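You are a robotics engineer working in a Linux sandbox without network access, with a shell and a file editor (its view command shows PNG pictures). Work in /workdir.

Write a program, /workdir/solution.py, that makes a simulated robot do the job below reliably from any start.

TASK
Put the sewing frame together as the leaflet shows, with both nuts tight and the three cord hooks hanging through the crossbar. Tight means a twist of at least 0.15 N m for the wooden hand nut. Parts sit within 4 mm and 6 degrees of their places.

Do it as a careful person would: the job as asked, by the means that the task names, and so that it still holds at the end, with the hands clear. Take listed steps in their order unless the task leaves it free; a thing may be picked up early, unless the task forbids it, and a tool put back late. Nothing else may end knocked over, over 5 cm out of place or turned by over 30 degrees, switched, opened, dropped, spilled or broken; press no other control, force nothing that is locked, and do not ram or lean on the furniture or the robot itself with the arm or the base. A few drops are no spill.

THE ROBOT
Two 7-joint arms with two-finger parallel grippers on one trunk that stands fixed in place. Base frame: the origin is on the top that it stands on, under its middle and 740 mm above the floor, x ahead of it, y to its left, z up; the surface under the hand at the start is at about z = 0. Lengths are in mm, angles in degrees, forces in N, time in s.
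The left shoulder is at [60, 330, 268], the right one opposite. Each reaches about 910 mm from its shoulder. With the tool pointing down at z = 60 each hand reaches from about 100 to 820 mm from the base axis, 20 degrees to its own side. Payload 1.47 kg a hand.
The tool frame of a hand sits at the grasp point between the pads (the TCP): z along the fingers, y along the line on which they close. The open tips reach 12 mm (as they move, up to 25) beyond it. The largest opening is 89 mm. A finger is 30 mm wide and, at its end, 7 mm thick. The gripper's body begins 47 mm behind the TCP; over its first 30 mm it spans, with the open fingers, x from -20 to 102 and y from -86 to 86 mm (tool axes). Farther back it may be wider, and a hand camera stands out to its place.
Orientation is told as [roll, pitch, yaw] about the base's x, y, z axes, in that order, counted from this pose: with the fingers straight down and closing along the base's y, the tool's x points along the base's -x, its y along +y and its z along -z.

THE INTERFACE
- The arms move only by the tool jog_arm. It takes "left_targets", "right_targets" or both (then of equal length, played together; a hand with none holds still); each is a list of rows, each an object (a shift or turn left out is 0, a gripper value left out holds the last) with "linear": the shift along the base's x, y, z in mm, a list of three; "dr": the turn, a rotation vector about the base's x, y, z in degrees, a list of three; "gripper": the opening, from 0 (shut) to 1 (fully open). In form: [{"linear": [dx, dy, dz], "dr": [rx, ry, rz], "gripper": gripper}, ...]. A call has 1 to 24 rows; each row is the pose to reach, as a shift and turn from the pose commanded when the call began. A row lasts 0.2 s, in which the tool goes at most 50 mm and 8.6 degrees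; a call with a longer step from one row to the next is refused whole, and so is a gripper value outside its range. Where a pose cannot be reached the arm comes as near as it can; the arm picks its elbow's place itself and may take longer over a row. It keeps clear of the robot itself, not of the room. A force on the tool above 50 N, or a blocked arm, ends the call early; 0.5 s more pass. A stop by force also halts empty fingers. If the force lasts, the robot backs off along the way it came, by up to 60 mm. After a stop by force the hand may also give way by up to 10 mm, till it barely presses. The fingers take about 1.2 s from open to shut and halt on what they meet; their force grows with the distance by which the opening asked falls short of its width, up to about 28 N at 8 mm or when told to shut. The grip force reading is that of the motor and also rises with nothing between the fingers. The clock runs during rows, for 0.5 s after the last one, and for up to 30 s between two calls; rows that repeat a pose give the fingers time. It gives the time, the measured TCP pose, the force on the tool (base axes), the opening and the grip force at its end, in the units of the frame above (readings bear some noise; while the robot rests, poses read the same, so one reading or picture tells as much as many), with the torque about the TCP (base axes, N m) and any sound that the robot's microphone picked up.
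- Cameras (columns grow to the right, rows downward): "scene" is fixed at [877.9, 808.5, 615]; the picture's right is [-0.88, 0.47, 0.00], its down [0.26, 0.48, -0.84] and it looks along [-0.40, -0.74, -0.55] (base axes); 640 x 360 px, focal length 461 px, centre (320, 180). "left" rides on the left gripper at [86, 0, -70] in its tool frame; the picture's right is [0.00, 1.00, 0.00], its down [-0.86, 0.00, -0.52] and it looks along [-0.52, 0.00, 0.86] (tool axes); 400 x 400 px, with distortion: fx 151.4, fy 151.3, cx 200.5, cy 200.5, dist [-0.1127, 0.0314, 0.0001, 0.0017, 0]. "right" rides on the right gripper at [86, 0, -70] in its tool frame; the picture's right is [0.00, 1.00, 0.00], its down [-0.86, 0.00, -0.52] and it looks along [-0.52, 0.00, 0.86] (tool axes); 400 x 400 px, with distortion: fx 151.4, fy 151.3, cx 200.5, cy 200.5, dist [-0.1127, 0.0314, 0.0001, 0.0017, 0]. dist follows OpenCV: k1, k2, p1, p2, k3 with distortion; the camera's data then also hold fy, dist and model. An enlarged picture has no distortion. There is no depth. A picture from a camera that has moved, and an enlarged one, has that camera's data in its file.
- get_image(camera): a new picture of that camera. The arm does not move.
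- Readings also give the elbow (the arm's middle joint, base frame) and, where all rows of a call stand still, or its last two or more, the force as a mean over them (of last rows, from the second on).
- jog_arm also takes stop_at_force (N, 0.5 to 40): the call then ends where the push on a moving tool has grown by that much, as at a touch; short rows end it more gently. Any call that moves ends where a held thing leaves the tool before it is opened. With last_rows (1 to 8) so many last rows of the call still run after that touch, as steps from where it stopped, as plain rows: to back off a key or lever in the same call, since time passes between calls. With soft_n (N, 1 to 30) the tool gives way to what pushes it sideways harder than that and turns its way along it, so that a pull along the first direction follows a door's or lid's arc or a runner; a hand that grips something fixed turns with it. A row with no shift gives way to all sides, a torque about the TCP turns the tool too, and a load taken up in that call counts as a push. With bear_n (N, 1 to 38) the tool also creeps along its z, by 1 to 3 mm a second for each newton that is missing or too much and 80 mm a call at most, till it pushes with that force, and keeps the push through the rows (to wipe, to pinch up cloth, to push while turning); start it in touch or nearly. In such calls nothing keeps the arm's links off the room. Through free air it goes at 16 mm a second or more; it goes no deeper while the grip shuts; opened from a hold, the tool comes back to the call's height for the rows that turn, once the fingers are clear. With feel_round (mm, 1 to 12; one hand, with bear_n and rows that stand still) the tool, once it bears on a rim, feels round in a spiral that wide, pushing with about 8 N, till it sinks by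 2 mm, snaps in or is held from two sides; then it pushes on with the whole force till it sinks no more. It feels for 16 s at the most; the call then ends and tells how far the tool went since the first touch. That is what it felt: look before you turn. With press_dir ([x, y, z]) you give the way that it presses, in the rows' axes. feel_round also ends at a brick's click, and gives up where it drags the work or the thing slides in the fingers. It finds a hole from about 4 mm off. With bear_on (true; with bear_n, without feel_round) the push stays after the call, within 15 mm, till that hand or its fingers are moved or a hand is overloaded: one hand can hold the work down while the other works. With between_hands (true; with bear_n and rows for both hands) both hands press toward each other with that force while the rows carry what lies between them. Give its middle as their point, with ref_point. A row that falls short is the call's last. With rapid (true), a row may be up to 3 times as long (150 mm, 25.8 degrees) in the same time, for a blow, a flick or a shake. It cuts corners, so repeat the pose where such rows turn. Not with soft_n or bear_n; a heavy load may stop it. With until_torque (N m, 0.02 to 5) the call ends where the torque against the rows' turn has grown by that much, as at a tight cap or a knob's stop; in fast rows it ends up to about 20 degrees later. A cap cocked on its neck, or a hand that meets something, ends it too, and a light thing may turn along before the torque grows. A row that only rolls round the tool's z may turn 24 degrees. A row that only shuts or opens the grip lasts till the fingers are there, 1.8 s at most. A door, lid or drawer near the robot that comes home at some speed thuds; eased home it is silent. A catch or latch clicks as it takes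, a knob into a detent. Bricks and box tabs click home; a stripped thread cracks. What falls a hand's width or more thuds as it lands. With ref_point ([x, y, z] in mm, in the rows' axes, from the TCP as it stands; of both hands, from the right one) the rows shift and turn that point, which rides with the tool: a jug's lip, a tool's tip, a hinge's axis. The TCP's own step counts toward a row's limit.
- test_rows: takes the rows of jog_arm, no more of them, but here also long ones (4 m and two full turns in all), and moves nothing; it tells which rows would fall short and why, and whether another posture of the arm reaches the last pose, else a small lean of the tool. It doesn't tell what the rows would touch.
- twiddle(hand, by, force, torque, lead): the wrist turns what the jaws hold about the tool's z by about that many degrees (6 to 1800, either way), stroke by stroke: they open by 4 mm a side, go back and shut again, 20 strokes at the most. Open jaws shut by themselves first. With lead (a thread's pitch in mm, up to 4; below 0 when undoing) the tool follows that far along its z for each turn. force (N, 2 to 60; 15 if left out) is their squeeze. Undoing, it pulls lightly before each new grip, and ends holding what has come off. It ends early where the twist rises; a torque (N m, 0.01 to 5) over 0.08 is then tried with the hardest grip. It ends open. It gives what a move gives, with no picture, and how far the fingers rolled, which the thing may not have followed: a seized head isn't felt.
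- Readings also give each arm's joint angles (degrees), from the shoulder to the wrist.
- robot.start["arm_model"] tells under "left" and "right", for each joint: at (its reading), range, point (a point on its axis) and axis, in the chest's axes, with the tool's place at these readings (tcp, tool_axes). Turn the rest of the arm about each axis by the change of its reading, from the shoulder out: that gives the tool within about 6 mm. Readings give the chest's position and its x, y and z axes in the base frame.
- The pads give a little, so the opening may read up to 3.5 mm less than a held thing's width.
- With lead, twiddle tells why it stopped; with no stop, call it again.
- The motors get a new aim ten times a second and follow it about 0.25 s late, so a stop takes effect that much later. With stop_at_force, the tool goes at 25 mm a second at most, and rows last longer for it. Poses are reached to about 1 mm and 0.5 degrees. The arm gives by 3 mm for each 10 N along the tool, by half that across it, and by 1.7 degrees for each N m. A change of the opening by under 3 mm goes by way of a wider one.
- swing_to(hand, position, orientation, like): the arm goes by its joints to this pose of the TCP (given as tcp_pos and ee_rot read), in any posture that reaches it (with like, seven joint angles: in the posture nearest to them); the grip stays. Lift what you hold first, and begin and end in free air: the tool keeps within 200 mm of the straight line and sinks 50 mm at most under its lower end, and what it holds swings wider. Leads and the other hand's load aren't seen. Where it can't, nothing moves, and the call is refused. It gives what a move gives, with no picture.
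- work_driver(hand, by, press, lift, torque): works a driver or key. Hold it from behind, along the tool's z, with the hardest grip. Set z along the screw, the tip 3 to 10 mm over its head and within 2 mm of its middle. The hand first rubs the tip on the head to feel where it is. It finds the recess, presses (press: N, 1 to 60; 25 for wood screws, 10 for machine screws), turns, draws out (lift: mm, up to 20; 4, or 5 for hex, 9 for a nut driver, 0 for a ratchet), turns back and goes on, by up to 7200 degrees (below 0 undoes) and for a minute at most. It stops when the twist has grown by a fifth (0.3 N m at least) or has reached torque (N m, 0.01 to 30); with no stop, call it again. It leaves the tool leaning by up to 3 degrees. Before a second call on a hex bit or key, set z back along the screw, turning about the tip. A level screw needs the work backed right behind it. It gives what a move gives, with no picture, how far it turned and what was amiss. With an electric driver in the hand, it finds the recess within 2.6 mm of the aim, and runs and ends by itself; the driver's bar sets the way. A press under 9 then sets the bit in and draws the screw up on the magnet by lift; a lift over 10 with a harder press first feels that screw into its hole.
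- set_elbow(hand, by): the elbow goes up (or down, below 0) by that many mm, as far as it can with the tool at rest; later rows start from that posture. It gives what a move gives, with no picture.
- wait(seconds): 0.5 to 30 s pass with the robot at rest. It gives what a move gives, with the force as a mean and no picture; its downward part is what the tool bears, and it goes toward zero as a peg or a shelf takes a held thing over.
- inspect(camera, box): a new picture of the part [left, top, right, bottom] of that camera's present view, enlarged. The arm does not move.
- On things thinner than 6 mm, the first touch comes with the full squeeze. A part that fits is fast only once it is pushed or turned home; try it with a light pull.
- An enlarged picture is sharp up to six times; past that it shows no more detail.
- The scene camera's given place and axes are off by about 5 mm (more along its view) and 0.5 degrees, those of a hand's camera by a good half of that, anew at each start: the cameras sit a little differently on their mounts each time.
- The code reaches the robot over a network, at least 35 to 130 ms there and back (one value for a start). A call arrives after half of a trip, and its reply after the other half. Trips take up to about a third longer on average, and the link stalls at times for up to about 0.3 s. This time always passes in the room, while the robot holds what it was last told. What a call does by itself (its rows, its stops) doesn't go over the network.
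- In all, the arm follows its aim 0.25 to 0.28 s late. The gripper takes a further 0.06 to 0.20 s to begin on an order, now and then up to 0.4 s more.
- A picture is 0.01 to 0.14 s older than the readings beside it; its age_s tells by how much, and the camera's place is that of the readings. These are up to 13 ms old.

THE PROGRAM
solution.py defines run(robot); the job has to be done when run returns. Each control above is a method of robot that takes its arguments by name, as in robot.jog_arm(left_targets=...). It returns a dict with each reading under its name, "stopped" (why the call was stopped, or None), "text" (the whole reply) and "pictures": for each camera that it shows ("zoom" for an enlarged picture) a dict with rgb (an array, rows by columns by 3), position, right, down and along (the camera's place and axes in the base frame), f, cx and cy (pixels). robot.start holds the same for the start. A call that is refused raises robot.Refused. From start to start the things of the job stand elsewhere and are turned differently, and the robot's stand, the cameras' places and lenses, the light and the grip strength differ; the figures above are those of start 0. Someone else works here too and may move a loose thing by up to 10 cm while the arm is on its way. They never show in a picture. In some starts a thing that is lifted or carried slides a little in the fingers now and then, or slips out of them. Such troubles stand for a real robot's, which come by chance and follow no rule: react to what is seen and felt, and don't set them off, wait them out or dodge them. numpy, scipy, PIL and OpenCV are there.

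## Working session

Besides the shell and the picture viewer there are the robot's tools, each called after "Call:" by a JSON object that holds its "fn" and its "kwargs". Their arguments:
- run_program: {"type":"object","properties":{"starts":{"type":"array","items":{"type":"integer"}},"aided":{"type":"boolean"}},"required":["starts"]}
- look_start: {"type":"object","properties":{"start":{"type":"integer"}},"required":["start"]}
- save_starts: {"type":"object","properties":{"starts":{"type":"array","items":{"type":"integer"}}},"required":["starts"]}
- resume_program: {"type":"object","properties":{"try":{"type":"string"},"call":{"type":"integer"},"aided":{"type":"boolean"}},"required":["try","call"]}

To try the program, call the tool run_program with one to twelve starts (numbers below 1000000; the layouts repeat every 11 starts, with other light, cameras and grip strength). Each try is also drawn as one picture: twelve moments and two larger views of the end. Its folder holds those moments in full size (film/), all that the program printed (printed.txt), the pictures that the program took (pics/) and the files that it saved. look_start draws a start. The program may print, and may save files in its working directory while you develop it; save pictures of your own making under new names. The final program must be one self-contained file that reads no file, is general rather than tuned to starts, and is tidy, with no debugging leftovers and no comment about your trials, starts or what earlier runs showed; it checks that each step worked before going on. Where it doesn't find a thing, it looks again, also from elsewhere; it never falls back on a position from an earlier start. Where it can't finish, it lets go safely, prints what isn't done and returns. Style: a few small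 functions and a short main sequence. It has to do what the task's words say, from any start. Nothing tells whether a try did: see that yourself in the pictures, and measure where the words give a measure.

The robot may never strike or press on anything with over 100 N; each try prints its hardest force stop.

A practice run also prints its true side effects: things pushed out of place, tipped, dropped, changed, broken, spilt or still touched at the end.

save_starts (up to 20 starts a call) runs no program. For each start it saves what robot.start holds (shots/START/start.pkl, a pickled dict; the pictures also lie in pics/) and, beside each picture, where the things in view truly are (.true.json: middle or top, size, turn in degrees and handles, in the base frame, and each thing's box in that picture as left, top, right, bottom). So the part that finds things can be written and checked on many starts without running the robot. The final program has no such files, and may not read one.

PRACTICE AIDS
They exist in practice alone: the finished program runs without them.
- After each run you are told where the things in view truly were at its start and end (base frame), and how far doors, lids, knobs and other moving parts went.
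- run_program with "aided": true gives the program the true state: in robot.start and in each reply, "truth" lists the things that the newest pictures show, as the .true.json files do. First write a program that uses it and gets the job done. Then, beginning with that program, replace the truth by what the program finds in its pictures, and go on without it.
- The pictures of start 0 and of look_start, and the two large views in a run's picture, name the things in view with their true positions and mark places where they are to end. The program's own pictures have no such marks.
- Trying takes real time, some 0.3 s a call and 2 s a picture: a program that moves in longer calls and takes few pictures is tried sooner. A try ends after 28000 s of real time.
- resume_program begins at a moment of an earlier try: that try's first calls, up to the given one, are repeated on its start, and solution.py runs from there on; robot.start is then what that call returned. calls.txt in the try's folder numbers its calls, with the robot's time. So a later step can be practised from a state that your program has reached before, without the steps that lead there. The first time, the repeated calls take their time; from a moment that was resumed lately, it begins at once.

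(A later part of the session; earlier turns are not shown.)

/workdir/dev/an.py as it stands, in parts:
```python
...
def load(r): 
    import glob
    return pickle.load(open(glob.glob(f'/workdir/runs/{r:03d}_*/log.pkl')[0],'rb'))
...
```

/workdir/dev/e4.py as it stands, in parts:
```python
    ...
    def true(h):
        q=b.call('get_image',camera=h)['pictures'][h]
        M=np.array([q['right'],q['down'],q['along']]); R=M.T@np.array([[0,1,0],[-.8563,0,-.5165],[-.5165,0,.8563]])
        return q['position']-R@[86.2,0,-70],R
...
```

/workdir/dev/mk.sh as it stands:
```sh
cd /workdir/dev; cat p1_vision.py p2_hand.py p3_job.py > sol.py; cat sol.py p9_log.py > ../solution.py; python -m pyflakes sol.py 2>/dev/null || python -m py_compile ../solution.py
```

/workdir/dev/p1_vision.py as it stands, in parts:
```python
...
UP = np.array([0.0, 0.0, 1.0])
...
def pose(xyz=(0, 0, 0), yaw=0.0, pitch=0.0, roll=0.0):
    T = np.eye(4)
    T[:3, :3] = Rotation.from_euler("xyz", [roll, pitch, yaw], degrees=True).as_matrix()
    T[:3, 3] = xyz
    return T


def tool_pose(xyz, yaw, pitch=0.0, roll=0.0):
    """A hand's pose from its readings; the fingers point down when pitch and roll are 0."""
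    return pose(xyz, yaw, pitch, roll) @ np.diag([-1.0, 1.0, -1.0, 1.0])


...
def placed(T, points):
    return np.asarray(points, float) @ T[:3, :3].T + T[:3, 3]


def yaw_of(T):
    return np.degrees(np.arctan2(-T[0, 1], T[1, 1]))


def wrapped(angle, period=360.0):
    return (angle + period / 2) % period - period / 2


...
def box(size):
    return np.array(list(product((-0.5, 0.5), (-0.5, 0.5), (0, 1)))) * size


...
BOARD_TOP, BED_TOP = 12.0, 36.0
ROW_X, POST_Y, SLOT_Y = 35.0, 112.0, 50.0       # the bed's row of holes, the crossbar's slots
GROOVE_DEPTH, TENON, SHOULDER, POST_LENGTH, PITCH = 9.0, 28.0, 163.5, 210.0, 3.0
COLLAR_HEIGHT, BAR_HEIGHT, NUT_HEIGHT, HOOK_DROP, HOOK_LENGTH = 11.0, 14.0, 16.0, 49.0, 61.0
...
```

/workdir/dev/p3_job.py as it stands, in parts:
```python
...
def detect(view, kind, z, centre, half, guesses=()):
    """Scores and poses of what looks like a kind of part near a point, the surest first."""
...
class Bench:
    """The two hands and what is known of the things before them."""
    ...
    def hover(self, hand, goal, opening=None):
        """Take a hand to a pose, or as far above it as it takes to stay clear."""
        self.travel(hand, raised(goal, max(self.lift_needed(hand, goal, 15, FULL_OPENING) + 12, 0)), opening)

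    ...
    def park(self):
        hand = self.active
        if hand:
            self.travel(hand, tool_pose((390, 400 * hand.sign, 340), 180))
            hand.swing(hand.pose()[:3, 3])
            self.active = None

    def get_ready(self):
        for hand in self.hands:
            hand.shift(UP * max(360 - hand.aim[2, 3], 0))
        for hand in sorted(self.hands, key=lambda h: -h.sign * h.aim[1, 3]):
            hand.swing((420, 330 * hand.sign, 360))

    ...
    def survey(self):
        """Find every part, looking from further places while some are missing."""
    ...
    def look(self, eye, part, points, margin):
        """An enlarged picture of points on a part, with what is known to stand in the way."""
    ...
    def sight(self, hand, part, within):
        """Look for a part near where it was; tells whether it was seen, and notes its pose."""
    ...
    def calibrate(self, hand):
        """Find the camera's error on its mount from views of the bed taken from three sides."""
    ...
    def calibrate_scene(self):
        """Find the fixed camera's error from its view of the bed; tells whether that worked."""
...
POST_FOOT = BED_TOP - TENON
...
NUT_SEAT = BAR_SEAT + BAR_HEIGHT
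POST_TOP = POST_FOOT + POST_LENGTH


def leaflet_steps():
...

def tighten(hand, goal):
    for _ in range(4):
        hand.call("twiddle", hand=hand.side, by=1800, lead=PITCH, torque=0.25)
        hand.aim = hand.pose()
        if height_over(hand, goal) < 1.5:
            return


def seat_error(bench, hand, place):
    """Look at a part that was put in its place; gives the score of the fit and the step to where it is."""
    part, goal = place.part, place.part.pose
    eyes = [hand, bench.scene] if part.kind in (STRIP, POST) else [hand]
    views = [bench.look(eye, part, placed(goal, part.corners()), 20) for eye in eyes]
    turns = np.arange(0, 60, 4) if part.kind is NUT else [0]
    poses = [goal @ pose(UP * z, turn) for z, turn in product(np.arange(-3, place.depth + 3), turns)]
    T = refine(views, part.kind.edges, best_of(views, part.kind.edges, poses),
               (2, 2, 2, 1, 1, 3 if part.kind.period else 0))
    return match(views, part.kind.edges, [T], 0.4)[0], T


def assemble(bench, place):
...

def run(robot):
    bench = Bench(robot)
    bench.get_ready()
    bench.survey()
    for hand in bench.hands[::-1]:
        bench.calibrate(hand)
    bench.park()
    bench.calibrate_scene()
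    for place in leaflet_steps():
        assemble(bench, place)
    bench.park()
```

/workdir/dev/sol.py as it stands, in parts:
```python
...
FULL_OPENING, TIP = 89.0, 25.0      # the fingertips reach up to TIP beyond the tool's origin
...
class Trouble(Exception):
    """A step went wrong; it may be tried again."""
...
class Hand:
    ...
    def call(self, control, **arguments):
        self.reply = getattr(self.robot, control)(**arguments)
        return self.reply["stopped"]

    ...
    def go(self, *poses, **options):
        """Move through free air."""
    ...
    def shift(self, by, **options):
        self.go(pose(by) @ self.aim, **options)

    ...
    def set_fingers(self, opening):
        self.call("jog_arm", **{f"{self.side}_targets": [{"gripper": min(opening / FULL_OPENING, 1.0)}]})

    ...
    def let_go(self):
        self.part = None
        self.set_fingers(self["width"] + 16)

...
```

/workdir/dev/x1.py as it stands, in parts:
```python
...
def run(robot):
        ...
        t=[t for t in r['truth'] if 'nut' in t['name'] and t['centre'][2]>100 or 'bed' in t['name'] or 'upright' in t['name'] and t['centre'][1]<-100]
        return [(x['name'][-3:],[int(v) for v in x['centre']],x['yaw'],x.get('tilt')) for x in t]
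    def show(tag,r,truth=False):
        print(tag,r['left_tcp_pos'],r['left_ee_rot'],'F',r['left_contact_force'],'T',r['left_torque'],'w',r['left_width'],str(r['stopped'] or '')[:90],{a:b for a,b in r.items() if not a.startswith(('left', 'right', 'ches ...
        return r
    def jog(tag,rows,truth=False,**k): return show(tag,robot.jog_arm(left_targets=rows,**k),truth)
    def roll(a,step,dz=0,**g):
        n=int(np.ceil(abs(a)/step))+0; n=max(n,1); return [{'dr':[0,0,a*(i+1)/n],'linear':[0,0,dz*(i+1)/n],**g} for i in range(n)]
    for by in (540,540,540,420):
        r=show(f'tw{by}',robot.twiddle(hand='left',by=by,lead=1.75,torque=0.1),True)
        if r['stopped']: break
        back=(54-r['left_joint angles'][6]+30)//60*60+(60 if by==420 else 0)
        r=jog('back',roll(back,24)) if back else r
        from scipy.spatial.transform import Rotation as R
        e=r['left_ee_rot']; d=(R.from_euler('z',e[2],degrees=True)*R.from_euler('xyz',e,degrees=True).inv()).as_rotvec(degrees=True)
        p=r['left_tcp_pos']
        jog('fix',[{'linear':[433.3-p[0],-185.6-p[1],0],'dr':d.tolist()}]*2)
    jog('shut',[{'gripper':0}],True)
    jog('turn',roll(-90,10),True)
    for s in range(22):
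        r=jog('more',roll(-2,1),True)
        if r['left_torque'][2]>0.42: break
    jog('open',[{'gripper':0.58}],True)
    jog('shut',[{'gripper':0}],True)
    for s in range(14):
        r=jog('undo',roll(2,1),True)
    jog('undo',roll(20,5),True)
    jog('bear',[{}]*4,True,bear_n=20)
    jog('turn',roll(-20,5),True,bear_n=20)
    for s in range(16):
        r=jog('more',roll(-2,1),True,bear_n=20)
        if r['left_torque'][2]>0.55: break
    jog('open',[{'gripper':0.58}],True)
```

```bash
cd /workdir; cat runs/012_start1/printed.txt | sed "s/, /,/g; s/\.0\b//g; s/'//g" | cut -c1-260 | head -90
```

```text
tw540 [432.5,-183.8,243.4] [0,0.1,0.4] F [0.3,0,-0.1] T [0.01,0,0.01] w 50.9  {fingers rolled: 540,strokes: 4} [(ght,[433,-185,125],89,0),(nut,[433,-185,224],-29,0),(bed,[398,-73,30],90,0)]
back [432.4,-184.3,244.1] [0,-0.2,-179.7] F [-0.4,0.3,0.5] T [-0.01,0.01,-0.01] w 50.9   
fix [433.8,-185.6,244] [-0.1,0.1,-179.9] F [-0.8,0.5,0.1] T [-0.01,0.02,0.03] w 50.9   
tw540 [433,-184.3,241.1] [-0.6,-0.1,0] F [0.6,-0.3,1.2] T [0.01,0.02,0.01] w 50.9  {fingers rolled: 540,strokes: 4} [(ght,[433,-185,125],89,0),(nut,[433,-185,221],150,0),(bed,[398,-73,30],90,0)]
back [432.5,-184.8,241.2] [-0.2,-0.3,-179.6] F [0.4,-0.3,-0.1] T [0,0.01,0] w 50.9   
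fix [433.7,-185.4,241.1] [-0.1,0.2,-179.7] F [-1,1,0] T [0.02,-0.01,0.06] w 50.9   
tw540 [433,-184.4,239] [-0.6,-0.4,0.3] F [-0.1,-0.5,0] T [-0.01,0.01,-0.01] w 50.9  {fingers rolled: 540,strokes: 4} [(ght,[433,-185,125],89,0),(nut,[433,-185,219],-29,0),(bed,[398,-73,30],90,0)]
back [433.1,-184.1,239] [-0.7,-0.3,-179.7] F [0.1,-0.6,0.5] T [0,0.02,0.04] w 50.9   
fix [433.6,-186.4,238.9] [0,0,-179.9] F [1.2,0.2,0.8] T [0.01,0.02,-0.03] w 50.9   
tw420 [433.7,-184.9,236.4] [-0.2,0.2,119.9] F [0.1,-0.1,-0.4] T [-0.01,-0.03,0.01] w 50.9  {fingers rolled: 420,strokes: 4} [(ght,[433,-185,125],89,0),(nut,[433,-185,217],-90,0),(bed,[398,-73,30],90,0)]
back [433.9,-185,236.4] [-0.2,0.5,-119.5] F [0.4,0.1,-0.7] T [0.01,0.01,0.02] w 50.9   
fix [432.7,-185.5,236.3] [-0.1,-0.2,-119.9] F [0.5,0.3,-0.6] T [-0.01,-0.04,-0.03] w 50.9   
shut [432.8,-185.6,236.3] [-0.1,-0.2,-119.9] F [-0.5,0.6,-0.1] T [0,-0.05,0.01] w 33.3   [(ght,[433,-185,125],89,0),(nut,[433,-185,217],-90,0),(bed,[398,-73,30],90,0)]
turn [432.6,-185.7,237] [-0.3,-0.4,150.1] F [0.3,1.7,0.3] T [0.27,-0.15,0.01] w 33.3   [(ght,[433,-185,126],89,0),(nut,[433,-186,217],-180,0),(bed,[398,-73,30],90,0)]
more [432.3,-186,236.9] [-0.4,-0.4,148] F [-0.3,1,0.1] T [0.2,-0.1,0.03] w 33.3   [(ght,[433,-186,126],89,0),(nut,[433,-186,217],178,0),(bed,[398,-73,30],90,0)]
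more [432.2,-185.8,236.7] [-0.4,-0.3,146.3] F [0.3,1.5,0.4] T [0.28,-0.11,0.06] w 33.3   [(ght,[433,-185,126],89,0),(nut,[433,-186,217],176,0),(bed,[398,-73,30],90,0)]
more [432,-185.9,236.8] [-0.4,-0.3,144] F [0.6,1,-0.6] T [0.25,-0.16,0.03] w 33.3   [(ght,[433,-185,126],89,0),(nut,[433,-186,217],174,0),(bed,[398,-73,30],90,0)]
more [432,-185.6,236.8] [-0.3,-0.2,142.1] F [0.7,1.6,0] T [0.21,-0.12,0.03] w 33.3   [(ght,[433,-185,126],89,0),(nut,[433,-186,217],172,0),(bed,[398,-73,30],90,0)]
more [432.5,-185.8,236.4] [-0.3,-0.3,140.3] F [0.5,0.8,0.8] T [0.21,-0.1,0.09] w 33.3   [(ght,[433,-186,126],88,0),(nut,[433,-186,217],170,0),(bed,[398,-73,30],90,0)]
more [432.3,-185.7,236.3] [-0.3,-0.3,138.2] F [1,1.6,-0.1] T [0.19,-0.07,0.11] w 33.3   [(ght,[433,-186,126],88,0),(nut,[433,-186,217],168,0),(bed,[398,-73,30],90,0)]
more [432.8,-185.4,236.2] [-0.2,-0.4,136.2] F [-0.5,0.4,-0.3] T [0.02,0.02,0.09] w 33.3   [(ght,[433,-185,126],88,0),(nut,[433,-186,217],166,0),(bed,[398,-73,30],90,0)]
more [432.8,-185.3,236.3] [-0.2,-0.4,134.3] F [0.1,0.2,-0.1] T [0,-0.01,0.14] w 33.3   [(ght,[433,-185,126],88,0),(nut,[433,-186,217],164,0),(bed,[398,-73,30],90,0)]
more [433,-185.3,236.7] [-0.2,-0.4,132.3] F [1,0.2,-2.1] T [-0.07,-0.03,0.11] w 33.3   [(ght,[433,-185,126],88,0),(nut,[433,-186,217],162,0),(bed,[398,-73,30],90,0)]
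more [432.9,-185.5,237] [0,-0.4,130.5] F [0,0.3,-2.6] T [-0.04,0.03,0.13] w 33.3   [(ght,[433,-186,126],88,0),(nut,[433,-186,217],161,0),(bed,[398,-73,30],90,0)]
more [433,-185.4,237.2] [0,-0.4,128.2] F [-1.4,0.9,-1.6] T [0.02,0.07,0.13] w 33.3   [(ght,[433,-186,126],88,0),(nut,[433,-186,217],158,0),(bed,[398,-73,30],90,0)]
more [432.4,-185.1,237.4] [-0.1,-0.2,126.4] F [-1,0.4,-0.1] T [0,0.15,0.14] w 33.3   [(ght,[433,-185,126],88,0),(nut,[433,-186,217],156,0),(bed,[398,-73,30],90,0)]
more [432.7,-185,237.5] [0,-0.3,124.3] F [0.2,-0.3,0.2] T [0.02,0.04,0.2] w 33.3   [(ght,[433,-185,127],88,0),(nut,[433,-186,218],154,0),(bed,[398,-73,30],90,0)]
more [433.1,-185.2,237] [0.1,-0.4,122.2] F [-1.2,1,2.5] T [0.08,0.05,0.17] w 33.3   [(ght,[433,-185,126],88,0),(nut,[433,-186,217],152,0),(bed,[398,-73,30],90,0)]
more [433.1,-185.3,236.9] [0.1,-0.4,120.4] F [-1,0.6,1.2] T [0.04,0.1,0.18] w 33.3   [(ght,[433,-186,126],88,0),(nut,[433,-186,217],150,0),(bed,[398,-73,30],90,0)]
more [432.9,-185.8,237] [0,-0.5,118.3] F [-1.5,1.7,1] T [0.12,0.05,0.2] w 33.3   [(ght,[433,-186,126],88,0),(nut,[433,-186,217],148,0),(bed,[398,-73,30],90,0)]
more [432.9,-185.3,237] [0.1,-0.4,116.6] F [-0.3,1.4,-0.2] T [0.15,-0.05,0.34] w 33.3   [(ght,[433,-186,126],87,0),(nut,[433,-186,217],147,0),(bed,[398,-73,30],90,0)]
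more [432.5,-186,236.9] [0,-0.4,114.9] F [-1.5,0.9,1.2] T [0.06,0.14,0.5] w 34   [(ght,[432,-186,126],86,0),(nut,[433,-187,217],145,0),(bed,[399,-73,30],89,0)]
open [433.4,-185.5,236.8] [0,-0.3,113.9] F [-1.1,-0.3,-0.5] T [-0.01,-0.02,-0.01] w 51.3   [(ght,[432,-186,125],88,0),(nut,[432,-186,216],148,0),(bed,[400,-73,30],89,0)]
shut [433.1,-185.6,236.9] [0.1,-0.4,114.3] F [-1.1,0.1,-1.2] T [-0.04,0.02,0.22] w 34.3   [(ght,[433,-185,125],86,0),(nut,[433,-185,216],146,0),(bed,[400,-73,30],89,0)]
undo [433.3,-185.3,236.8] [0.1,-0.2,116.1] F [-0.7,-0.6,-0.1] T [-0.04,0.13,0.06] w 34.1   [(ght,[433,-185,125],87,0),(nut,[433,-185,216],147,0),(bed,[400,-73,30],89,0)]
undo [433.3,-185.4,236.8] [0.2,-0.2,118.1] F [-0.2,0.1,1.8] T [0.02,0.03,-0.02] w 34.1   [(ght,[433,-186,125],89,0),(nut,[433,-185,216],149,0),(bed,[400,-73,30],89,0)]
undo [433,-185.4,236.8] [0.2,-0.2,119.9] F [-0.8,0.1,0.4] T [0.04,0,-0.08] w 34.1   [(ght,[433,-185,125],90,0),(nut,[433,-185,216],150,0),(bed,[400,-73,30],89,0)]
undo [432.9,-185.4,236.8] [0.2,-0.2,121.4] F [-1,0,1.1] T [0.01,-0.01,-0.16] w 34.1   [(ght,[433,-186,125],91,0),(nut,[433,-185,216],152,0),(bed,[400,-73,30],89,0)]
undo [432.9,-185.4,236.8] [0.1,-0.2,123.7] F [-0.3,-0.6,0.2] T [0.02,0.01,-0.17] w 34.1   [(ght,[432,-185,125],91,0),(nut,[433,-185,216],154,0),(bed,[400,-73,30],89,0)]
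undo [432.6,-186,237] [0,-0.3,125.7] F [-1.1,-0.2,0.8] T [0.05,-0.03,-0.19] w 34.1   [(ght,[432,-186,125],91,0),(nut,[433,-186,216],156,0),(bed,[400,-73,30],89,0)]
undo [432.4,-185.9,237] [0,-0.3,127.6] F [-0.3,-0.8,0.1] T [-0.03,-0.02,-0.21] w 34.1   [(ght,[432,-186,125],91,0),(nut,[432,-186,216],158,0),(bed,[400,-73,30],89,0)]
undo [432.8,-186.3,237] [0,-0.4,129.6] F [-1.6,0.5,1] T [0.05,0.08,-0.19] w 34.1   [(ght,[432,-186,125],91,0),(nut,[433,-186,216],160,0),(bed,[400,-73,30],89,0)]
undo [432.8,-186.2,237] [0,-0.4,131.8] F [-0.6,0.7,0.8] T [0.01,-0.02,-0.18] w 34.1   [(ght,[432,-186,125],91,0),(nut,[433,-186,216],162,0),(bed,[400,-73,30],89,0)]
undo [432.7,-186.2,237] [0,-0.4,133.7] F [-0.4,0.4,0] T [0.02,-0.01,-0.13] w 34.1   [(ght,[432,-186,125],91,0),(nut,[433,-186,216],164,0),(bed,[400,-73,30],89,0)]
undo [432.6,-186.1,237] [-0.1,-0.3,135.7] F [-0.5,-0.7,-0.4] T [0.03,0.03,-0.13] w 34.1   [(ght,[432,-186,125],91,0),(nut,[433,-186,216],166,0),(bed,[400,-73,30],89,0)]
undo [432.6,-186.1,237] [-0.1,-0.3,137.8] F [-0.6,0.8,0] T [-0.03,-0.03,-0.17] w 34.1   [(ght,[432,-186,125],91,0),(nut,[433,-186,216],168,0),(bed,[400,-73,30],89,0)]
undo [432.5,-186,237] [-0.1,-0.3,139.6] F [-1,0.1,0] T [0,0,-0.1] w 33.6   [(ght,[432,-186,125],90,0),(nut,[433,-186,216],170,0),(bed,[400,-73,30],89,0)]
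undo [432.5,-185.9,237.1] [-0.1,-0.3,142] F [0.3,0.1,-0.3] T [0.01,0.01,-0.06] w 33.6   [(ght,[432,-186,125],90,0),(nut,[433,-186,216],172,0),(bed,[400,-73,30],89,0)]
undo [432.5,-185.9,237.1] [-0.1,-0.3,162.1] F [0.6,-0.9,0.4] T [0,0.03,-0.03] w 33.6   [(ght,[432,-186,125],90,0),(nut,[433,-186,216],-168,0),(bed,[400,-73,30],89,0)]
bear [434.2,-187.3,236.7] [0.3,0.4,162] F [-2.5,1.9,18.5] T [0.2,0.09,-0.04] w 33.6   [(ght,[433,-186,125],90,1),(nut,[434,-187,216],-168,1),(bed,[400,-73,30],89,0)]
turn [434.2,-188,236.7] [0.3,0.7,142.1] F [-0.8,1.9,18.3] T [0.05,0.06,0.01] w 33.6   [(ght,[433,-187,125],89,1),(nut,[434,-188,216],172,1),(bed,[400,-73,30],89,0)]
more [434.6,-188.1,236.6] [0.4,1,140.2] F [0.3,0.8,20.2] T [0.03,-0.02,0.06] w 33.6   [(ght,[434,-187,125],88,1),(nut,[435,-188,216],170,1),(bed,[400,-73,30],89,0)]
more [434.2,-188.1,236.5] [0.2,1.1,138.2] F [-1,1.1,19.8] T [0.12,0.09,0.06] w 33.6   [(ght,[433,-187,125],88,1),(nut,[435,-188,216],168,1),(bed,[400,-73,30],89,0)]
more [434.4,-187.9,236.5] [0.3,1.1,136.5] F [-0.3,1.4,20.8] T [0.08,0.05,0.1] w 33.6   [(ght,[433,-187,125],88,1),(nut,[435,-188,216],167,1),(bed,[400,-73,30],89,0)]
more [433.9,-188.2,236.5] [0.1,1.1,134.3] F [-0.7,0.7,19.4] T [-0.03,0,0.04] w 33.6   [(ght,[433,-187,125],88,1),(nut,[434,-188,216],164,1),(bed,[400,-73,30],89,0)]
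more [434.1,-188.3,236.4] [0,1,132.4] F [-0.3,1.4,19.6] T [-0.02,0.03,0.11] w 33.6   [(ght,[433,-187,125],88,1),(nut,[434,-189,216],163,1),(bed,[400,-73,30],89,0)]
more [433.9,-187.7,236.4] [0.1,1.2,130.7] F [-1,0.9,20.1] T [0.03,-0.05,0.11] w 33.6   [(ght,[433,-187,125],87,1),(nut,[434,-188,216],161,1),(bed,[400,-73,30],89,0)]
more [434.2,-188.2,236.4] [0.1,1.1,128.5] F [-1.5,1.8,20.5] T [0.06,0.08,0.14] w 33.6   [(ght,[433,-187,125],87,1),(nut,[434,-189,216],159,1),(bed,[400,-73,30],89,0)]
more [434.3,-187.9,236.3] [0.1,1.1,126.7] F [-1.2,1.1,21.1] T [0.05,0.04,0.16] w 33.6   [(ght,[433,-187,125],87,1),(nut,[435,-188,216],157,1),(bed,[400,-73,30],89,0)]
more [434.1,-188.1,236.3] [0,1.1,124.7] F [-2.1,2.8,21.1] T [0.02,0.06,0.17] w 33.6   [(ght,[433,-187,125],87,1),(nut,[434,-188,216],155,1),(bed,[400,-73,30],89,0)]
more [434.1,-188.3,236.2] [0.1,1,122.6] F [-1.9,2.6,20.2] T [0.08,0.03,0.21] w 33.8   [(ght,[433,-187,125],87,1),(nut,[434,-189,216],153,1),(bed,[400,-73,30],89,0)]
more [434.2,-187.9,236.1] [0.1,1,120.7] F [-1.8,1.9,19.8] T [0.09,0,0.21] w 33.8   [(ght,[433,-187,125],87,1),(nut,[434,-188,216],151,1),(bed,[400,-73,30],89,0)]
more [434.3,-188,236.1] [0.1,1,118.7] F [-1.7,2.1,20] T [0.06,0.06,0.19] w 33.8   [(ght,[433,-187,125],87,1),(nut,[434,-189,216],149,1),(bed,[400,-73,30],89,0)]
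more [434.1,-188.1,236] [0,1,116.6] F [-1.6,2.4,20.1] T [0.04,0.07,0.22] w 33.8   [(ght,[433,-187,125],87,1),(nut,[434,-189,216],147,1),(bed,[400,-73,30],89,0)]
more [434.5,-187.5,235.9] [0.1,0.9,115] F [-2.2,2.5,19] T [0,0.04,0.45] w 33.8   [(ght,[433,-187,125],86,1),(nut,[435,-188,216],145,1),(bed,[400,-73,30],89,0)]
more [434.3,-187.4,235.9] [0,0.9,113.1] F [-2.3,2.5,19.6] T [0.05,0.05,0.5] w 33.8   [(ght,[433,-187,125],84,1),(nut,[434,-188,216],144,1),(bed,[403,-72,30],87,0)]
more [434,-187.9,235.6] [-0.3,0.7,110.7] F [-1.7,3.5,20.2] T [-0.04,0.07,0.44] w 33.8   [(ght,[434,-187,125],82,1),(nut,[434,-188,216],141,1),(bed,[409,-70,30],85,0)]
open [434,-187.2,235.6] [-0.3,0.7,111] F [0.5,-0.3,0.2] T [-0.01,-0.03,0.01] w 51.3   [(ght,[433,-185,125],84,0),(nut,[433,-185,216],144,0),(bed,[409,-70,30],85,0)]
```

```bash
cd /workdir/dev; python - <<'E'
s=open('x1.py').read()
head=s[:s.index("    for by in (540")]
body='''    from scipy.spatial.transform import Rotation as R
    def fix(r):
        back=(110-r['left_joint angles'][6]+30)//60*60
        r=robot.jog_arm(left_targets=roll(back,24)) if back else r
        e=r['left_ee_rot']; d=(R.from_euler('z',e[2],degrees=True)*R.from_euler('xyz',e,degrees=True).inv()).as_rotvec(degrees=True)
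        p=r['left_tcp_pos']
        return robot.jog_arm(left_targets=[{'linear':[433.3-p[0],-185.6-p[1],0],'dr':d.tolist()}]*2)
    def tw(by,**k):
        r=show(f'tw{by} {k}',robot.twiddle(hand='left',by=by,lead=1.75*np.sign(by),**k),True); print('    t',r['time'],r['left_joint angles']); return r
    for by in (120,540,540,540,540):
        r=tw(by,torque=0.05); fix(r)
        if r['stopped']: break
    for back,k in [(-100,dict()),(-60,dict(torque=0.03)),(-140,dict(torque=0.05))]:
        fix(tw(back)); fix(tw(180,**k))
    jog('shut',[{'gripper':0}],True)
    for i in range(3):
        r=jog('slow',roll(-18,0.75),True,until_torque=0.3 if i==0 else max(0.3-r['left_torque'][2],0.05))
        if r['stopped']: break
    show('wait',robot.wait(seconds=0.5))
    jog('open',[{'gripper':0.58}],True)
'''
open('x1.py','w').write(head+body)
E
cp /workdir/dev/x1.py /workdir/solution.py
```

```text
(no output)
```

Call:
{"fn": "resume_program", "kwargs": {"try": "009_start1", "call": 214, "aided": true}}

```text
start 1: the program ran to its end; ended at 601 s after 51 calls; force stops 0; side effects: none; picture: runs/013_start1/film.png
truly, at the start (base frame, mm): upright middle [388.0, -358.0, 121.0], turned 90.0 degrees; upright middle [388.0, -278.0, 121.0], turned 90.0 degrees; collar middle [513.0, -358.0, 18.0], turned 90.0 degrees; collar middle [513.0, -278.0, 18.0], turned 90.0 degrees; crossbar middle [538.0, -73.0, 27.0], turned 90.0 degrees; cord hook middle [353.0, 127.0, 57.0], turned 90.0 degrees; cord hook middle [353.0, 172.0, 57.0], turned 90.0 degrees; cord hook middle [353.0, 217.0, 57.0], turned 90.0 degrees; fence strip middle [538.0, 172.0, 23.0], turned 90.0 degrees; wooden hand nut middle [453.0, 132.0, 20.0], turned 90.0 degrees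; wooden hand nut middle [453.0, 212.0, 20.0], turned 90.0 degrees; frame bed middle [398.0, -73.0, 30.0], turned 90.0 degrees; green work board middle [448.0, -73.0, 38.0], turned 90.0 degrees; leaflet middle [171.0, 26.0, 133.0], turned 90.0 degrees
truly, at the end (base frame, mm): upright middle [429.0, -185.0, 125.0], turned 73.0 degrees; upright middle [493.0, 30.0, 125.0], turned 73.0 degrees; collar middle [513.0, -358.0, 18.0], turned 90.0 degrees; collar middle [513.0, -278.0, 18.0], turned 90.0 degrees; crossbar middle [547.0, -79.0, 27.0], turned 82.0 degrees; cord hook middle [353.0, 127.0, 57.0], turned 90.0 degrees; cord hook middle [353.0, 172.0, 57.0], turned 90.0 degrees; cord hook middle [353.0, 217.0, 57.0], turned 90.0 degrees; fence strip middle [461.0, -77.0, 50.0], turned 74.0 degrees; wooden hand nut middle [429.0, -185.0, 216.0], turned 133.0 degrees; wooden hand nut middle [453.0, 212.0, 20.0], turned 90.0 degrees; frame bed middle [427.0, -67.0, 30.0], turned 73.0 degrees; green work board middle [449.0, -73.0, 38.0], turned 90.0 degrees; leaflet middle [171.0, 26.0, 133.0], turned 90.0 degrees
-184, 125], 72.0, 0), ('nut', [426, -184, 216], 132.0, 0), ('bed', [426, -66, 30], 73.0, 0)]
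    t 515.8 [52.7, 34.5, 1.8, 67.9, -0.4, 78.1, 88.8]
tw-60 {} [431.3, -183.8, 235.5] [-0.5, 0.3, -85.0] F [0.1, 0.0, 0.4] T [0.02, 0.01, 0.01] w 54.2  {'fingers rolled': -60.0, 'strokes': 2} [('ght', [428, -184, 125], 73.0, 0), ('nut', [428, -184, 216], -175.0, 0), ('bed', [427, -67, 30], 73.0, 0)]
    t 531.9 [59.2, 34.6, -7.9, 67.8, 4.9, 78.4, 146.6]
tw180 {'torque': 0.03} [432.6, -184.4, 234.4] [0.2, -0.2, -174.2] F [-0.3, 0.1, -0.3] T [0.01, -0.01, 0.03] w 51.1 the twist at the wrist rose to the torque asked for {'fingers rolled': 17.0, 'strokes': 2} [('ght', [428, -184, 125], 74.0, 0), ('nut', [428, -184, 216], 155.0, 0), ('bed', [427, -67, 30], 73.0, 0)]
    t 548.3 [49.5, 34.3, 6.8, 68.6, -3.6, 77.3, 61.8]
tw-140 {} [431.2, -184.8, 235.7] [-0.4, 0.7, -94.3] F [0.5, 0.4, 0.6] T [0.01, -0.01, -0.01] w 51.1  {'fingers rolled': -140.0, 'strokes': 2} [('ght', [429, -185, 125], 73.0, 0), ('nut', [429, -185, 217], -64.0, 0), ('bed', [427, -67, 30], 73.0, 0)]
    t 569.4 [57.9, 35.1, -5.7, 66.8, 3.2, 79.1, 138.3]
tw180 {'torque': 0.05} [431.3, -185.3, 235.7] [0.3, -0.2, 179.1] F [0.3, 0.1, -0.2] T [0.02, 0.03, 0.0] w 51.1 the twist at the wrist rose to the torque asked for {'fingers rolled': 135.0, 'strokes': 3} [('ght', [429, -184, 125], 75.0, 0), ('nut', [429, -184, 216], 149.0, 0), ('bed', [427, -67, 30], 73.0, 0)]
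    t 588.7 [48.5, 34.3, 8.6, 68.6, -4.6, 77.4, 55.7]
shut [432.9, -186.0, 236.1] [0.1, 0.2, -121.1] F [-1.1, 1.2, 0.7] T [0.02, 0.09, -0.12] w 33.7   [('ght', [430, -186, 125], 74.0, 1), ('nut', [432, -187, 216], 148.0, 1), ('bed', [427, -67, 30], 73.0, 0)]
slow [433.1, -185.7, 236.0] [-0.1, 0.0, -138.6] F [-1.5, 1.0, -0.1] T [-0.04, -0.03, 0.29] w 33.7   [('ght', [430, -185, 125], 71.0, 1), ('nut', [432, -186, 216], 131.0, 1), ('bed', [427, -67, 30], 73.0, 0)]
slow [432.5, -185.5, 235.8] [-0.1, 0.0, -138.7] F [-1.8, 0.0, -0.2] T [-0.01, 0.0, 0.15] w 33.4 stopped in row 3 (left hand): the torque grew by the amount asked; the commanded pose is n  [('ght', [430, -185, 125], 72.0, 1), ('nut', [432, -186, 216], 131.0, 1), ('bed', [427, -67, 30], 73.0, 0)]
wait [432.4, -185.4, 235.8] [-0.1, 0.0, -138.7] F [-1.2, 1.6, 0.7] T [-0.01, -0.01, 0.2] w 33.4   
open [432.6, -185.6, 235.9] [0.0, 0.0, -139.0] F [0.0, 0.5, 0.1] T [-0.02, -0.02, 0.03] w 51.0   [('ght', [429, -185, 125], 73.0, 0), ('nut', [429, -185, 216], 133.0, 0), ('bed', [427, -67, 30], 73.0, 0)]
```

```bash
cd /workdir; cat runs/013_start1/printed.txt | sed "s/, /,/g; s/\.0\b//g; s/'//g" | cut -c1-330 | head -90
```

```text
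tw120 {torque: 0.05} [433.4,-187.4,245.3] [-0.3,-0.1,60] F [0.3,0,-0.1] T [0.01,0,0.01] w 50.9  {fingers rolled: 120,strokes: 2} [(ght,[433,-185,125],90,0),(nut,[433,-185,226],30,0),(bed,[398,-73,30],90,0)]
    t 329.1 [40.8,36.4,21.7,65.5,-13.1,80.1,-59.2]
tw540 {torque: 0.05} [432.9,-184.7,242.7] [0.3,-0.3,59.9] F [-0.3,0.6,-0.3] T [0.01,0.01,0.02] w 51.4  {fingers rolled: 540,strokes: 4} [(ght,[433,-185,125],89,0),(nut,[433,-185,223],-150,0),(bed,[398,-73,30],90,0)]
    t 365.8 [39.2,36.6,23.9,66,-14.3,80.5,-58.8]
tw540 {torque: 0.05} [433,-185.2,240] [-0.7,0.4,60] F [0.5,-0.1,-0.5] T [0,-0.01,0.01] w 51.4  {fingers rolled: 540,strokes: 4} [(ght,[433,-185,125],89,0),(nut,[433,-185,221],30,0),(bed,[398,-73,30],90,0)]
    t 401.7 [37.9,35.6,25,68.6,-14.5,78,-58.5]
tw540 {torque: 0.05} [432.5,-184.7,236.7] [-0.7,-0.1,60.2] F [-0.4,0.5,-0.4] T [0.01,0.03,-0.02] w 51.4  {fingers rolled: 540,strokes: 4} [(ght,[433,-185,125],89,0),(nut,[433,-185,218],-149,0),(bed,[398,-73,30],90,0)]
    t 438.2 [38,35.7,25.1,68.9,-15.1,77.9,-57.9]
tw540 {torque: 0.05} [433,-185.1,235.1] [0,-0.2,72.2] F [0.3,-0.9,-0.5] T [0.03,0.01,0] w 51.4 the twist at the wrist rose to the torque asked for {fingers rolled: 394,strokes: 4} [(ght,[433,-185,125],91,0),(nut,[433,-185,216],162,0),(bed,[398,-73,30],90,0)]
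    t 471.3 [39.4,36.4,23.3,67.5,-14,78.8,-46.5]
tw-100 {} [433,-184.9,235.6] [0.1,0.2,-67.7] F [-0.1,0.1,0] T [0.02,-0.05,0] w 51.4  {fingers rolled: -100,strokes: 2} [(ght,[433,-185,125],91,0),(nut,[433,-185,216],-98,0),(bed,[398,-73,30],90,0)]
    t 488.9 [61.6,35.1,-11.7,67.5,6.7,78.3,162.9]
tw180 {} [431.4,-183.7,234.5] [-0.5,-0.7,-145.5] F [0.3,0,0] T [-0.03,0.02,-0.02] w 50.8 it turns too hard,or the strokes slip,at about 0.81 N m {fingers rolled: 138,strokes: 4} [(ght,[426,-184,125],72,0),(nut,[426,-184,216],132,0),(bed,[426,-66,30],73,0)]
    t 515.8 [52.7,34.5,1.8,67.9,-0.4,78.1,88.8]
tw-60 {} [431.3,-183.8,235.5] [-0.5,0.3,-85] F [0.1,0,0.4] T [0.02,0.01,0.01] w 54.2  {fingers rolled: -60,strokes: 2} [(ght,[428,-184,125],73,0),(nut,[428,-184,216],-175,0),(bed,[427,-67,30],73,0)]
    t 531.9 [59.2,34.6,-7.9,67.8,4.9,78.4,146.6]
tw180 {torque: 0.03} [432.6,-184.4,234.4] [0.2,-0.2,-174.2] F [-0.3,0.1,-0.3] T [0.01,-0.01,0.03] w 51.1 the twist at the wrist rose to the torque asked for {fingers rolled: 17,strokes: 2} [(ght,[428,-184,125],74,0),(nut,[428,-184,216],155,0),(bed,[427,-67,30],73,0)]
    t 548.3 [49.5,34.3,6.8,68.6,-3.6,77.3,61.8]
tw-140 {} [431.2,-184.8,235.7] [-0.4,0.7,-94.3] F [0.5,0.4,0.6] T [0.01,-0.01,-0.01] w 51.1  {fingers rolled: -140,strokes: 2} [(ght,[429,-185,125],73,0),(nut,[429,-185,217],-64,0),(bed,[427,-67,30],73,0)]
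    t 569.4 [57.9,35.1,-5.7,66.8,3.2,79.1,138.3]
tw180 {torque: 0.05} [431.3,-185.3,235.7] [0.3,-0.2,179.1] F [0.3,0.1,-0.2] T [0.02,0.03,0] w 51.1 the twist at the wrist rose to the torque asked for {fingers rolled: 135,strokes: 3} [(ght,[429,-184,125],75,0),(nut,[429,-184,216],149,0),(bed,[427,-67,30],73,0)]
    t 588.7 [48.5,34.3,8.6,68.6,-4.6,77.4,55.7]
shut [432.9,-186,236.1] [0.1,0.2,-121.1] F [-1.1,1.2,0.7] T [0.02,0.09,-0.12] w 33.7   [(ght,[430,-186,125],74,1),(nut,[432,-187,216],148,1),(bed,[427,-67,30],73,0)]
slow [433.1,-185.7,236] [-0.1,0,-138.6] F [-1.5,1,-0.1] T [-0.04,-0.03,0.29] w 33.7   [(ght,[430,-185,125],71,1),(nut,[432,-186,216],131,1),(bed,[427,-67,30],73,0)]
slow [432.5,-185.5,235.8] [-0.1,0,-138.7] F [-1.8,0,-0.2] T [-0.01,0,0.15] w 33.4 stopped in row 3 (left hand): the torque grew by the amount asked; the commanded pose is n  [(ght,[430,-185,125],72,1),(nut,[432,-186,216],131,1),(bed,[427,-67,30],73,0)]
wait [432.4,-185.4,235.8] [-0.1,0,-138.7] F [-1.2,1.6,0.7] T [-0.01,-0.01,0.2] w 33.4   
open [432.6,-185.6,235.9] [0,0,-139] F [0,0.5,0.1] T [-0.02,-0.02,0.03] w 51   [(ght,[429,-185,125],73,0),(nut,[429,-185,216],133,0),(bed,[427,-67,30],73,0)]
```

```bash
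cd /workdir/dev; python - <<'E'
s=open('p3_job.py').read()
a=s.index("def tighten(hand, goal):"); b=s.index("def seat_error(")
s=s[:a]+'''def turn_back(hand, axis, yaw):
    """With open fingers, turn by whole flats of the nut to near this yaw, upright over the thread."""
    hand.aim = hand.pose()
    now = 180 + wrapped(yaw_of(hand.aim) - 180)
    turns = np.linspace(now, yaw + wrapped(now - yaw, 60), 4)[1:]
    hand.go(*[tool_pose((*axis[:2], hand.aim[2, 3]), turn) for turn in turns])


def snug(hand):
    """Turn the nut on slowly, so that the loose bed stays put; tells whether the twist came up."""
    hand.set_fingers(0)
    rows = [{"dr": [0, 0, -0.75 * (i + 1)]} for i in range(24)]
    tight = False
    for _ in range(2):
        growth = max(SNUG_TORQUE - hand["torque"][2], 0.05)
        tight = tight or "torque" in str(hand.call("jog_arm", **{f"{hand.side}_targets": rows}, until_torque=growth))
    hand.let_go()
    return tight


def tighten(hand, goal):
    """Run the nut down its thread until it drags on the crossbar, then twist it tight."""
    hand.part = None
    for by in [90] + [540] * 7:
        if hand.call("twiddle", hand=hand.side, by=by, lead=PITCH, torque=0.05):
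            turn_back(hand, goal[:3, 3], 200)
            if snug(hand):
                return turn_back(hand, goal[:3, 3], 180)
        turn_back(hand, goal[:3, 3], 255)
    raise Trouble("the hand nut does not draw tight")


'''+s[b:]
s=s.replace("POST_TOP = POST_FOOT + POST_LENGTH\n","POST_TOP = POST_FOOT + POST_LENGTH\nSNUG_TORQUE = 0.32      # N m: twice what the leaflet asks, yet less than would turn the bed\n")
a=s.index("def run(robot):")
s=s[:a]+'''def carry_out(bench, place):
    for _ in range(3):
        try:
            return assemble(bench, place)
        except Trouble as trouble:
            print(trouble)
            recover(bench)
    raise Trouble("gave up")


def recover(bench):
    hand = bench.active
    hand.aim = hand.pose()
    if hand.part:
        raise Trouble("still holding")
    hand.shift(UP * max(300 - hand.aim[2, 3], 0))
    for part in [p for p in bench.parts if p.lost]:
        bench.hover(hand, tool_pose((*part.pose[:2, 3], 300), 180), FULL_OPENING)
        centre = (*part.pose[:2, 3], 20)
        view = bench.look(hand, part, placed(pose(centre), box((300, 300, 0))), 0)
        bench.look(bench.scene, part, placed(pose(centre), box((300, 300, 0))), 0)
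        for z in (part.kind.rest, BOARD_TOP, 0, BOARD_TOP + BED_TOP):
            for _, T in detect(view, part.kind, z, centre, 160)[:3]:
                part.pose = T
                if part.lost and bench.sight(hand, part, 15):
                    part.lost, found = False, part.pose
        if part.lost:
            raise Trouble("lost")
        part.pose = found


def run(robot):
    bench = Bench(robot)
    bench.get_ready()
    bench.survey()
    for hand in bench.hands[::-1]:
        bench.calibrate(hand)
    bench.park()
    bench.calibrate_scene()
    for place in leaflet_steps():
        carry_out(bench, place)
    bench.park()
'''
open('p3_job.py','w').write(s)
s=open('p1_vision.py').read()
s=s.replace("163.5, 210.0, 3.0","163.5, 210.0, 1.75")
open('p1_vision.py','w').write(s)
E
sh mk.sh; python - <<'E'
import json,glob
for s in (0,1,2):
    t=json.load(open(glob.glob(f'/workdir/shots/{s}/pics/*scene*.true.json')[0]))
    t=t if isinstance(t,list) else t.get('things',t)
    print([x for x in t if 'leaflet' in x['name']])
E
```

```text
[{'name': 'leaflet', 'centre': [180.0, 4.0, 133.0], 'size': [420.0, 193.0, 265.0], 'yaw': 90.0, 'tilt': 0, 'foot_top_z': [0.0, 265.0], 'box': [336, 34, 493, 211]}]
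[{'name': 'leaflet', 'centre': [171.0, 26.0, 133.0], 'size': [420.0, 193.0, 265.0], 'yaw': 90.0, 'tilt': 0, 'foot_top_z': [0.0, 265.0], 'box': [372, 108, 549, 286]}]
[{'name': 'leaflet', 'centre': [171.0, 10.0, 133.0], 'size': [420.0, 193.0, 265.0], 'yaw': 87.0, 'tilt': 0, 'foot_top_z': [0.0, 265.0], 'box': [106, 51, 296, 228]}]
```

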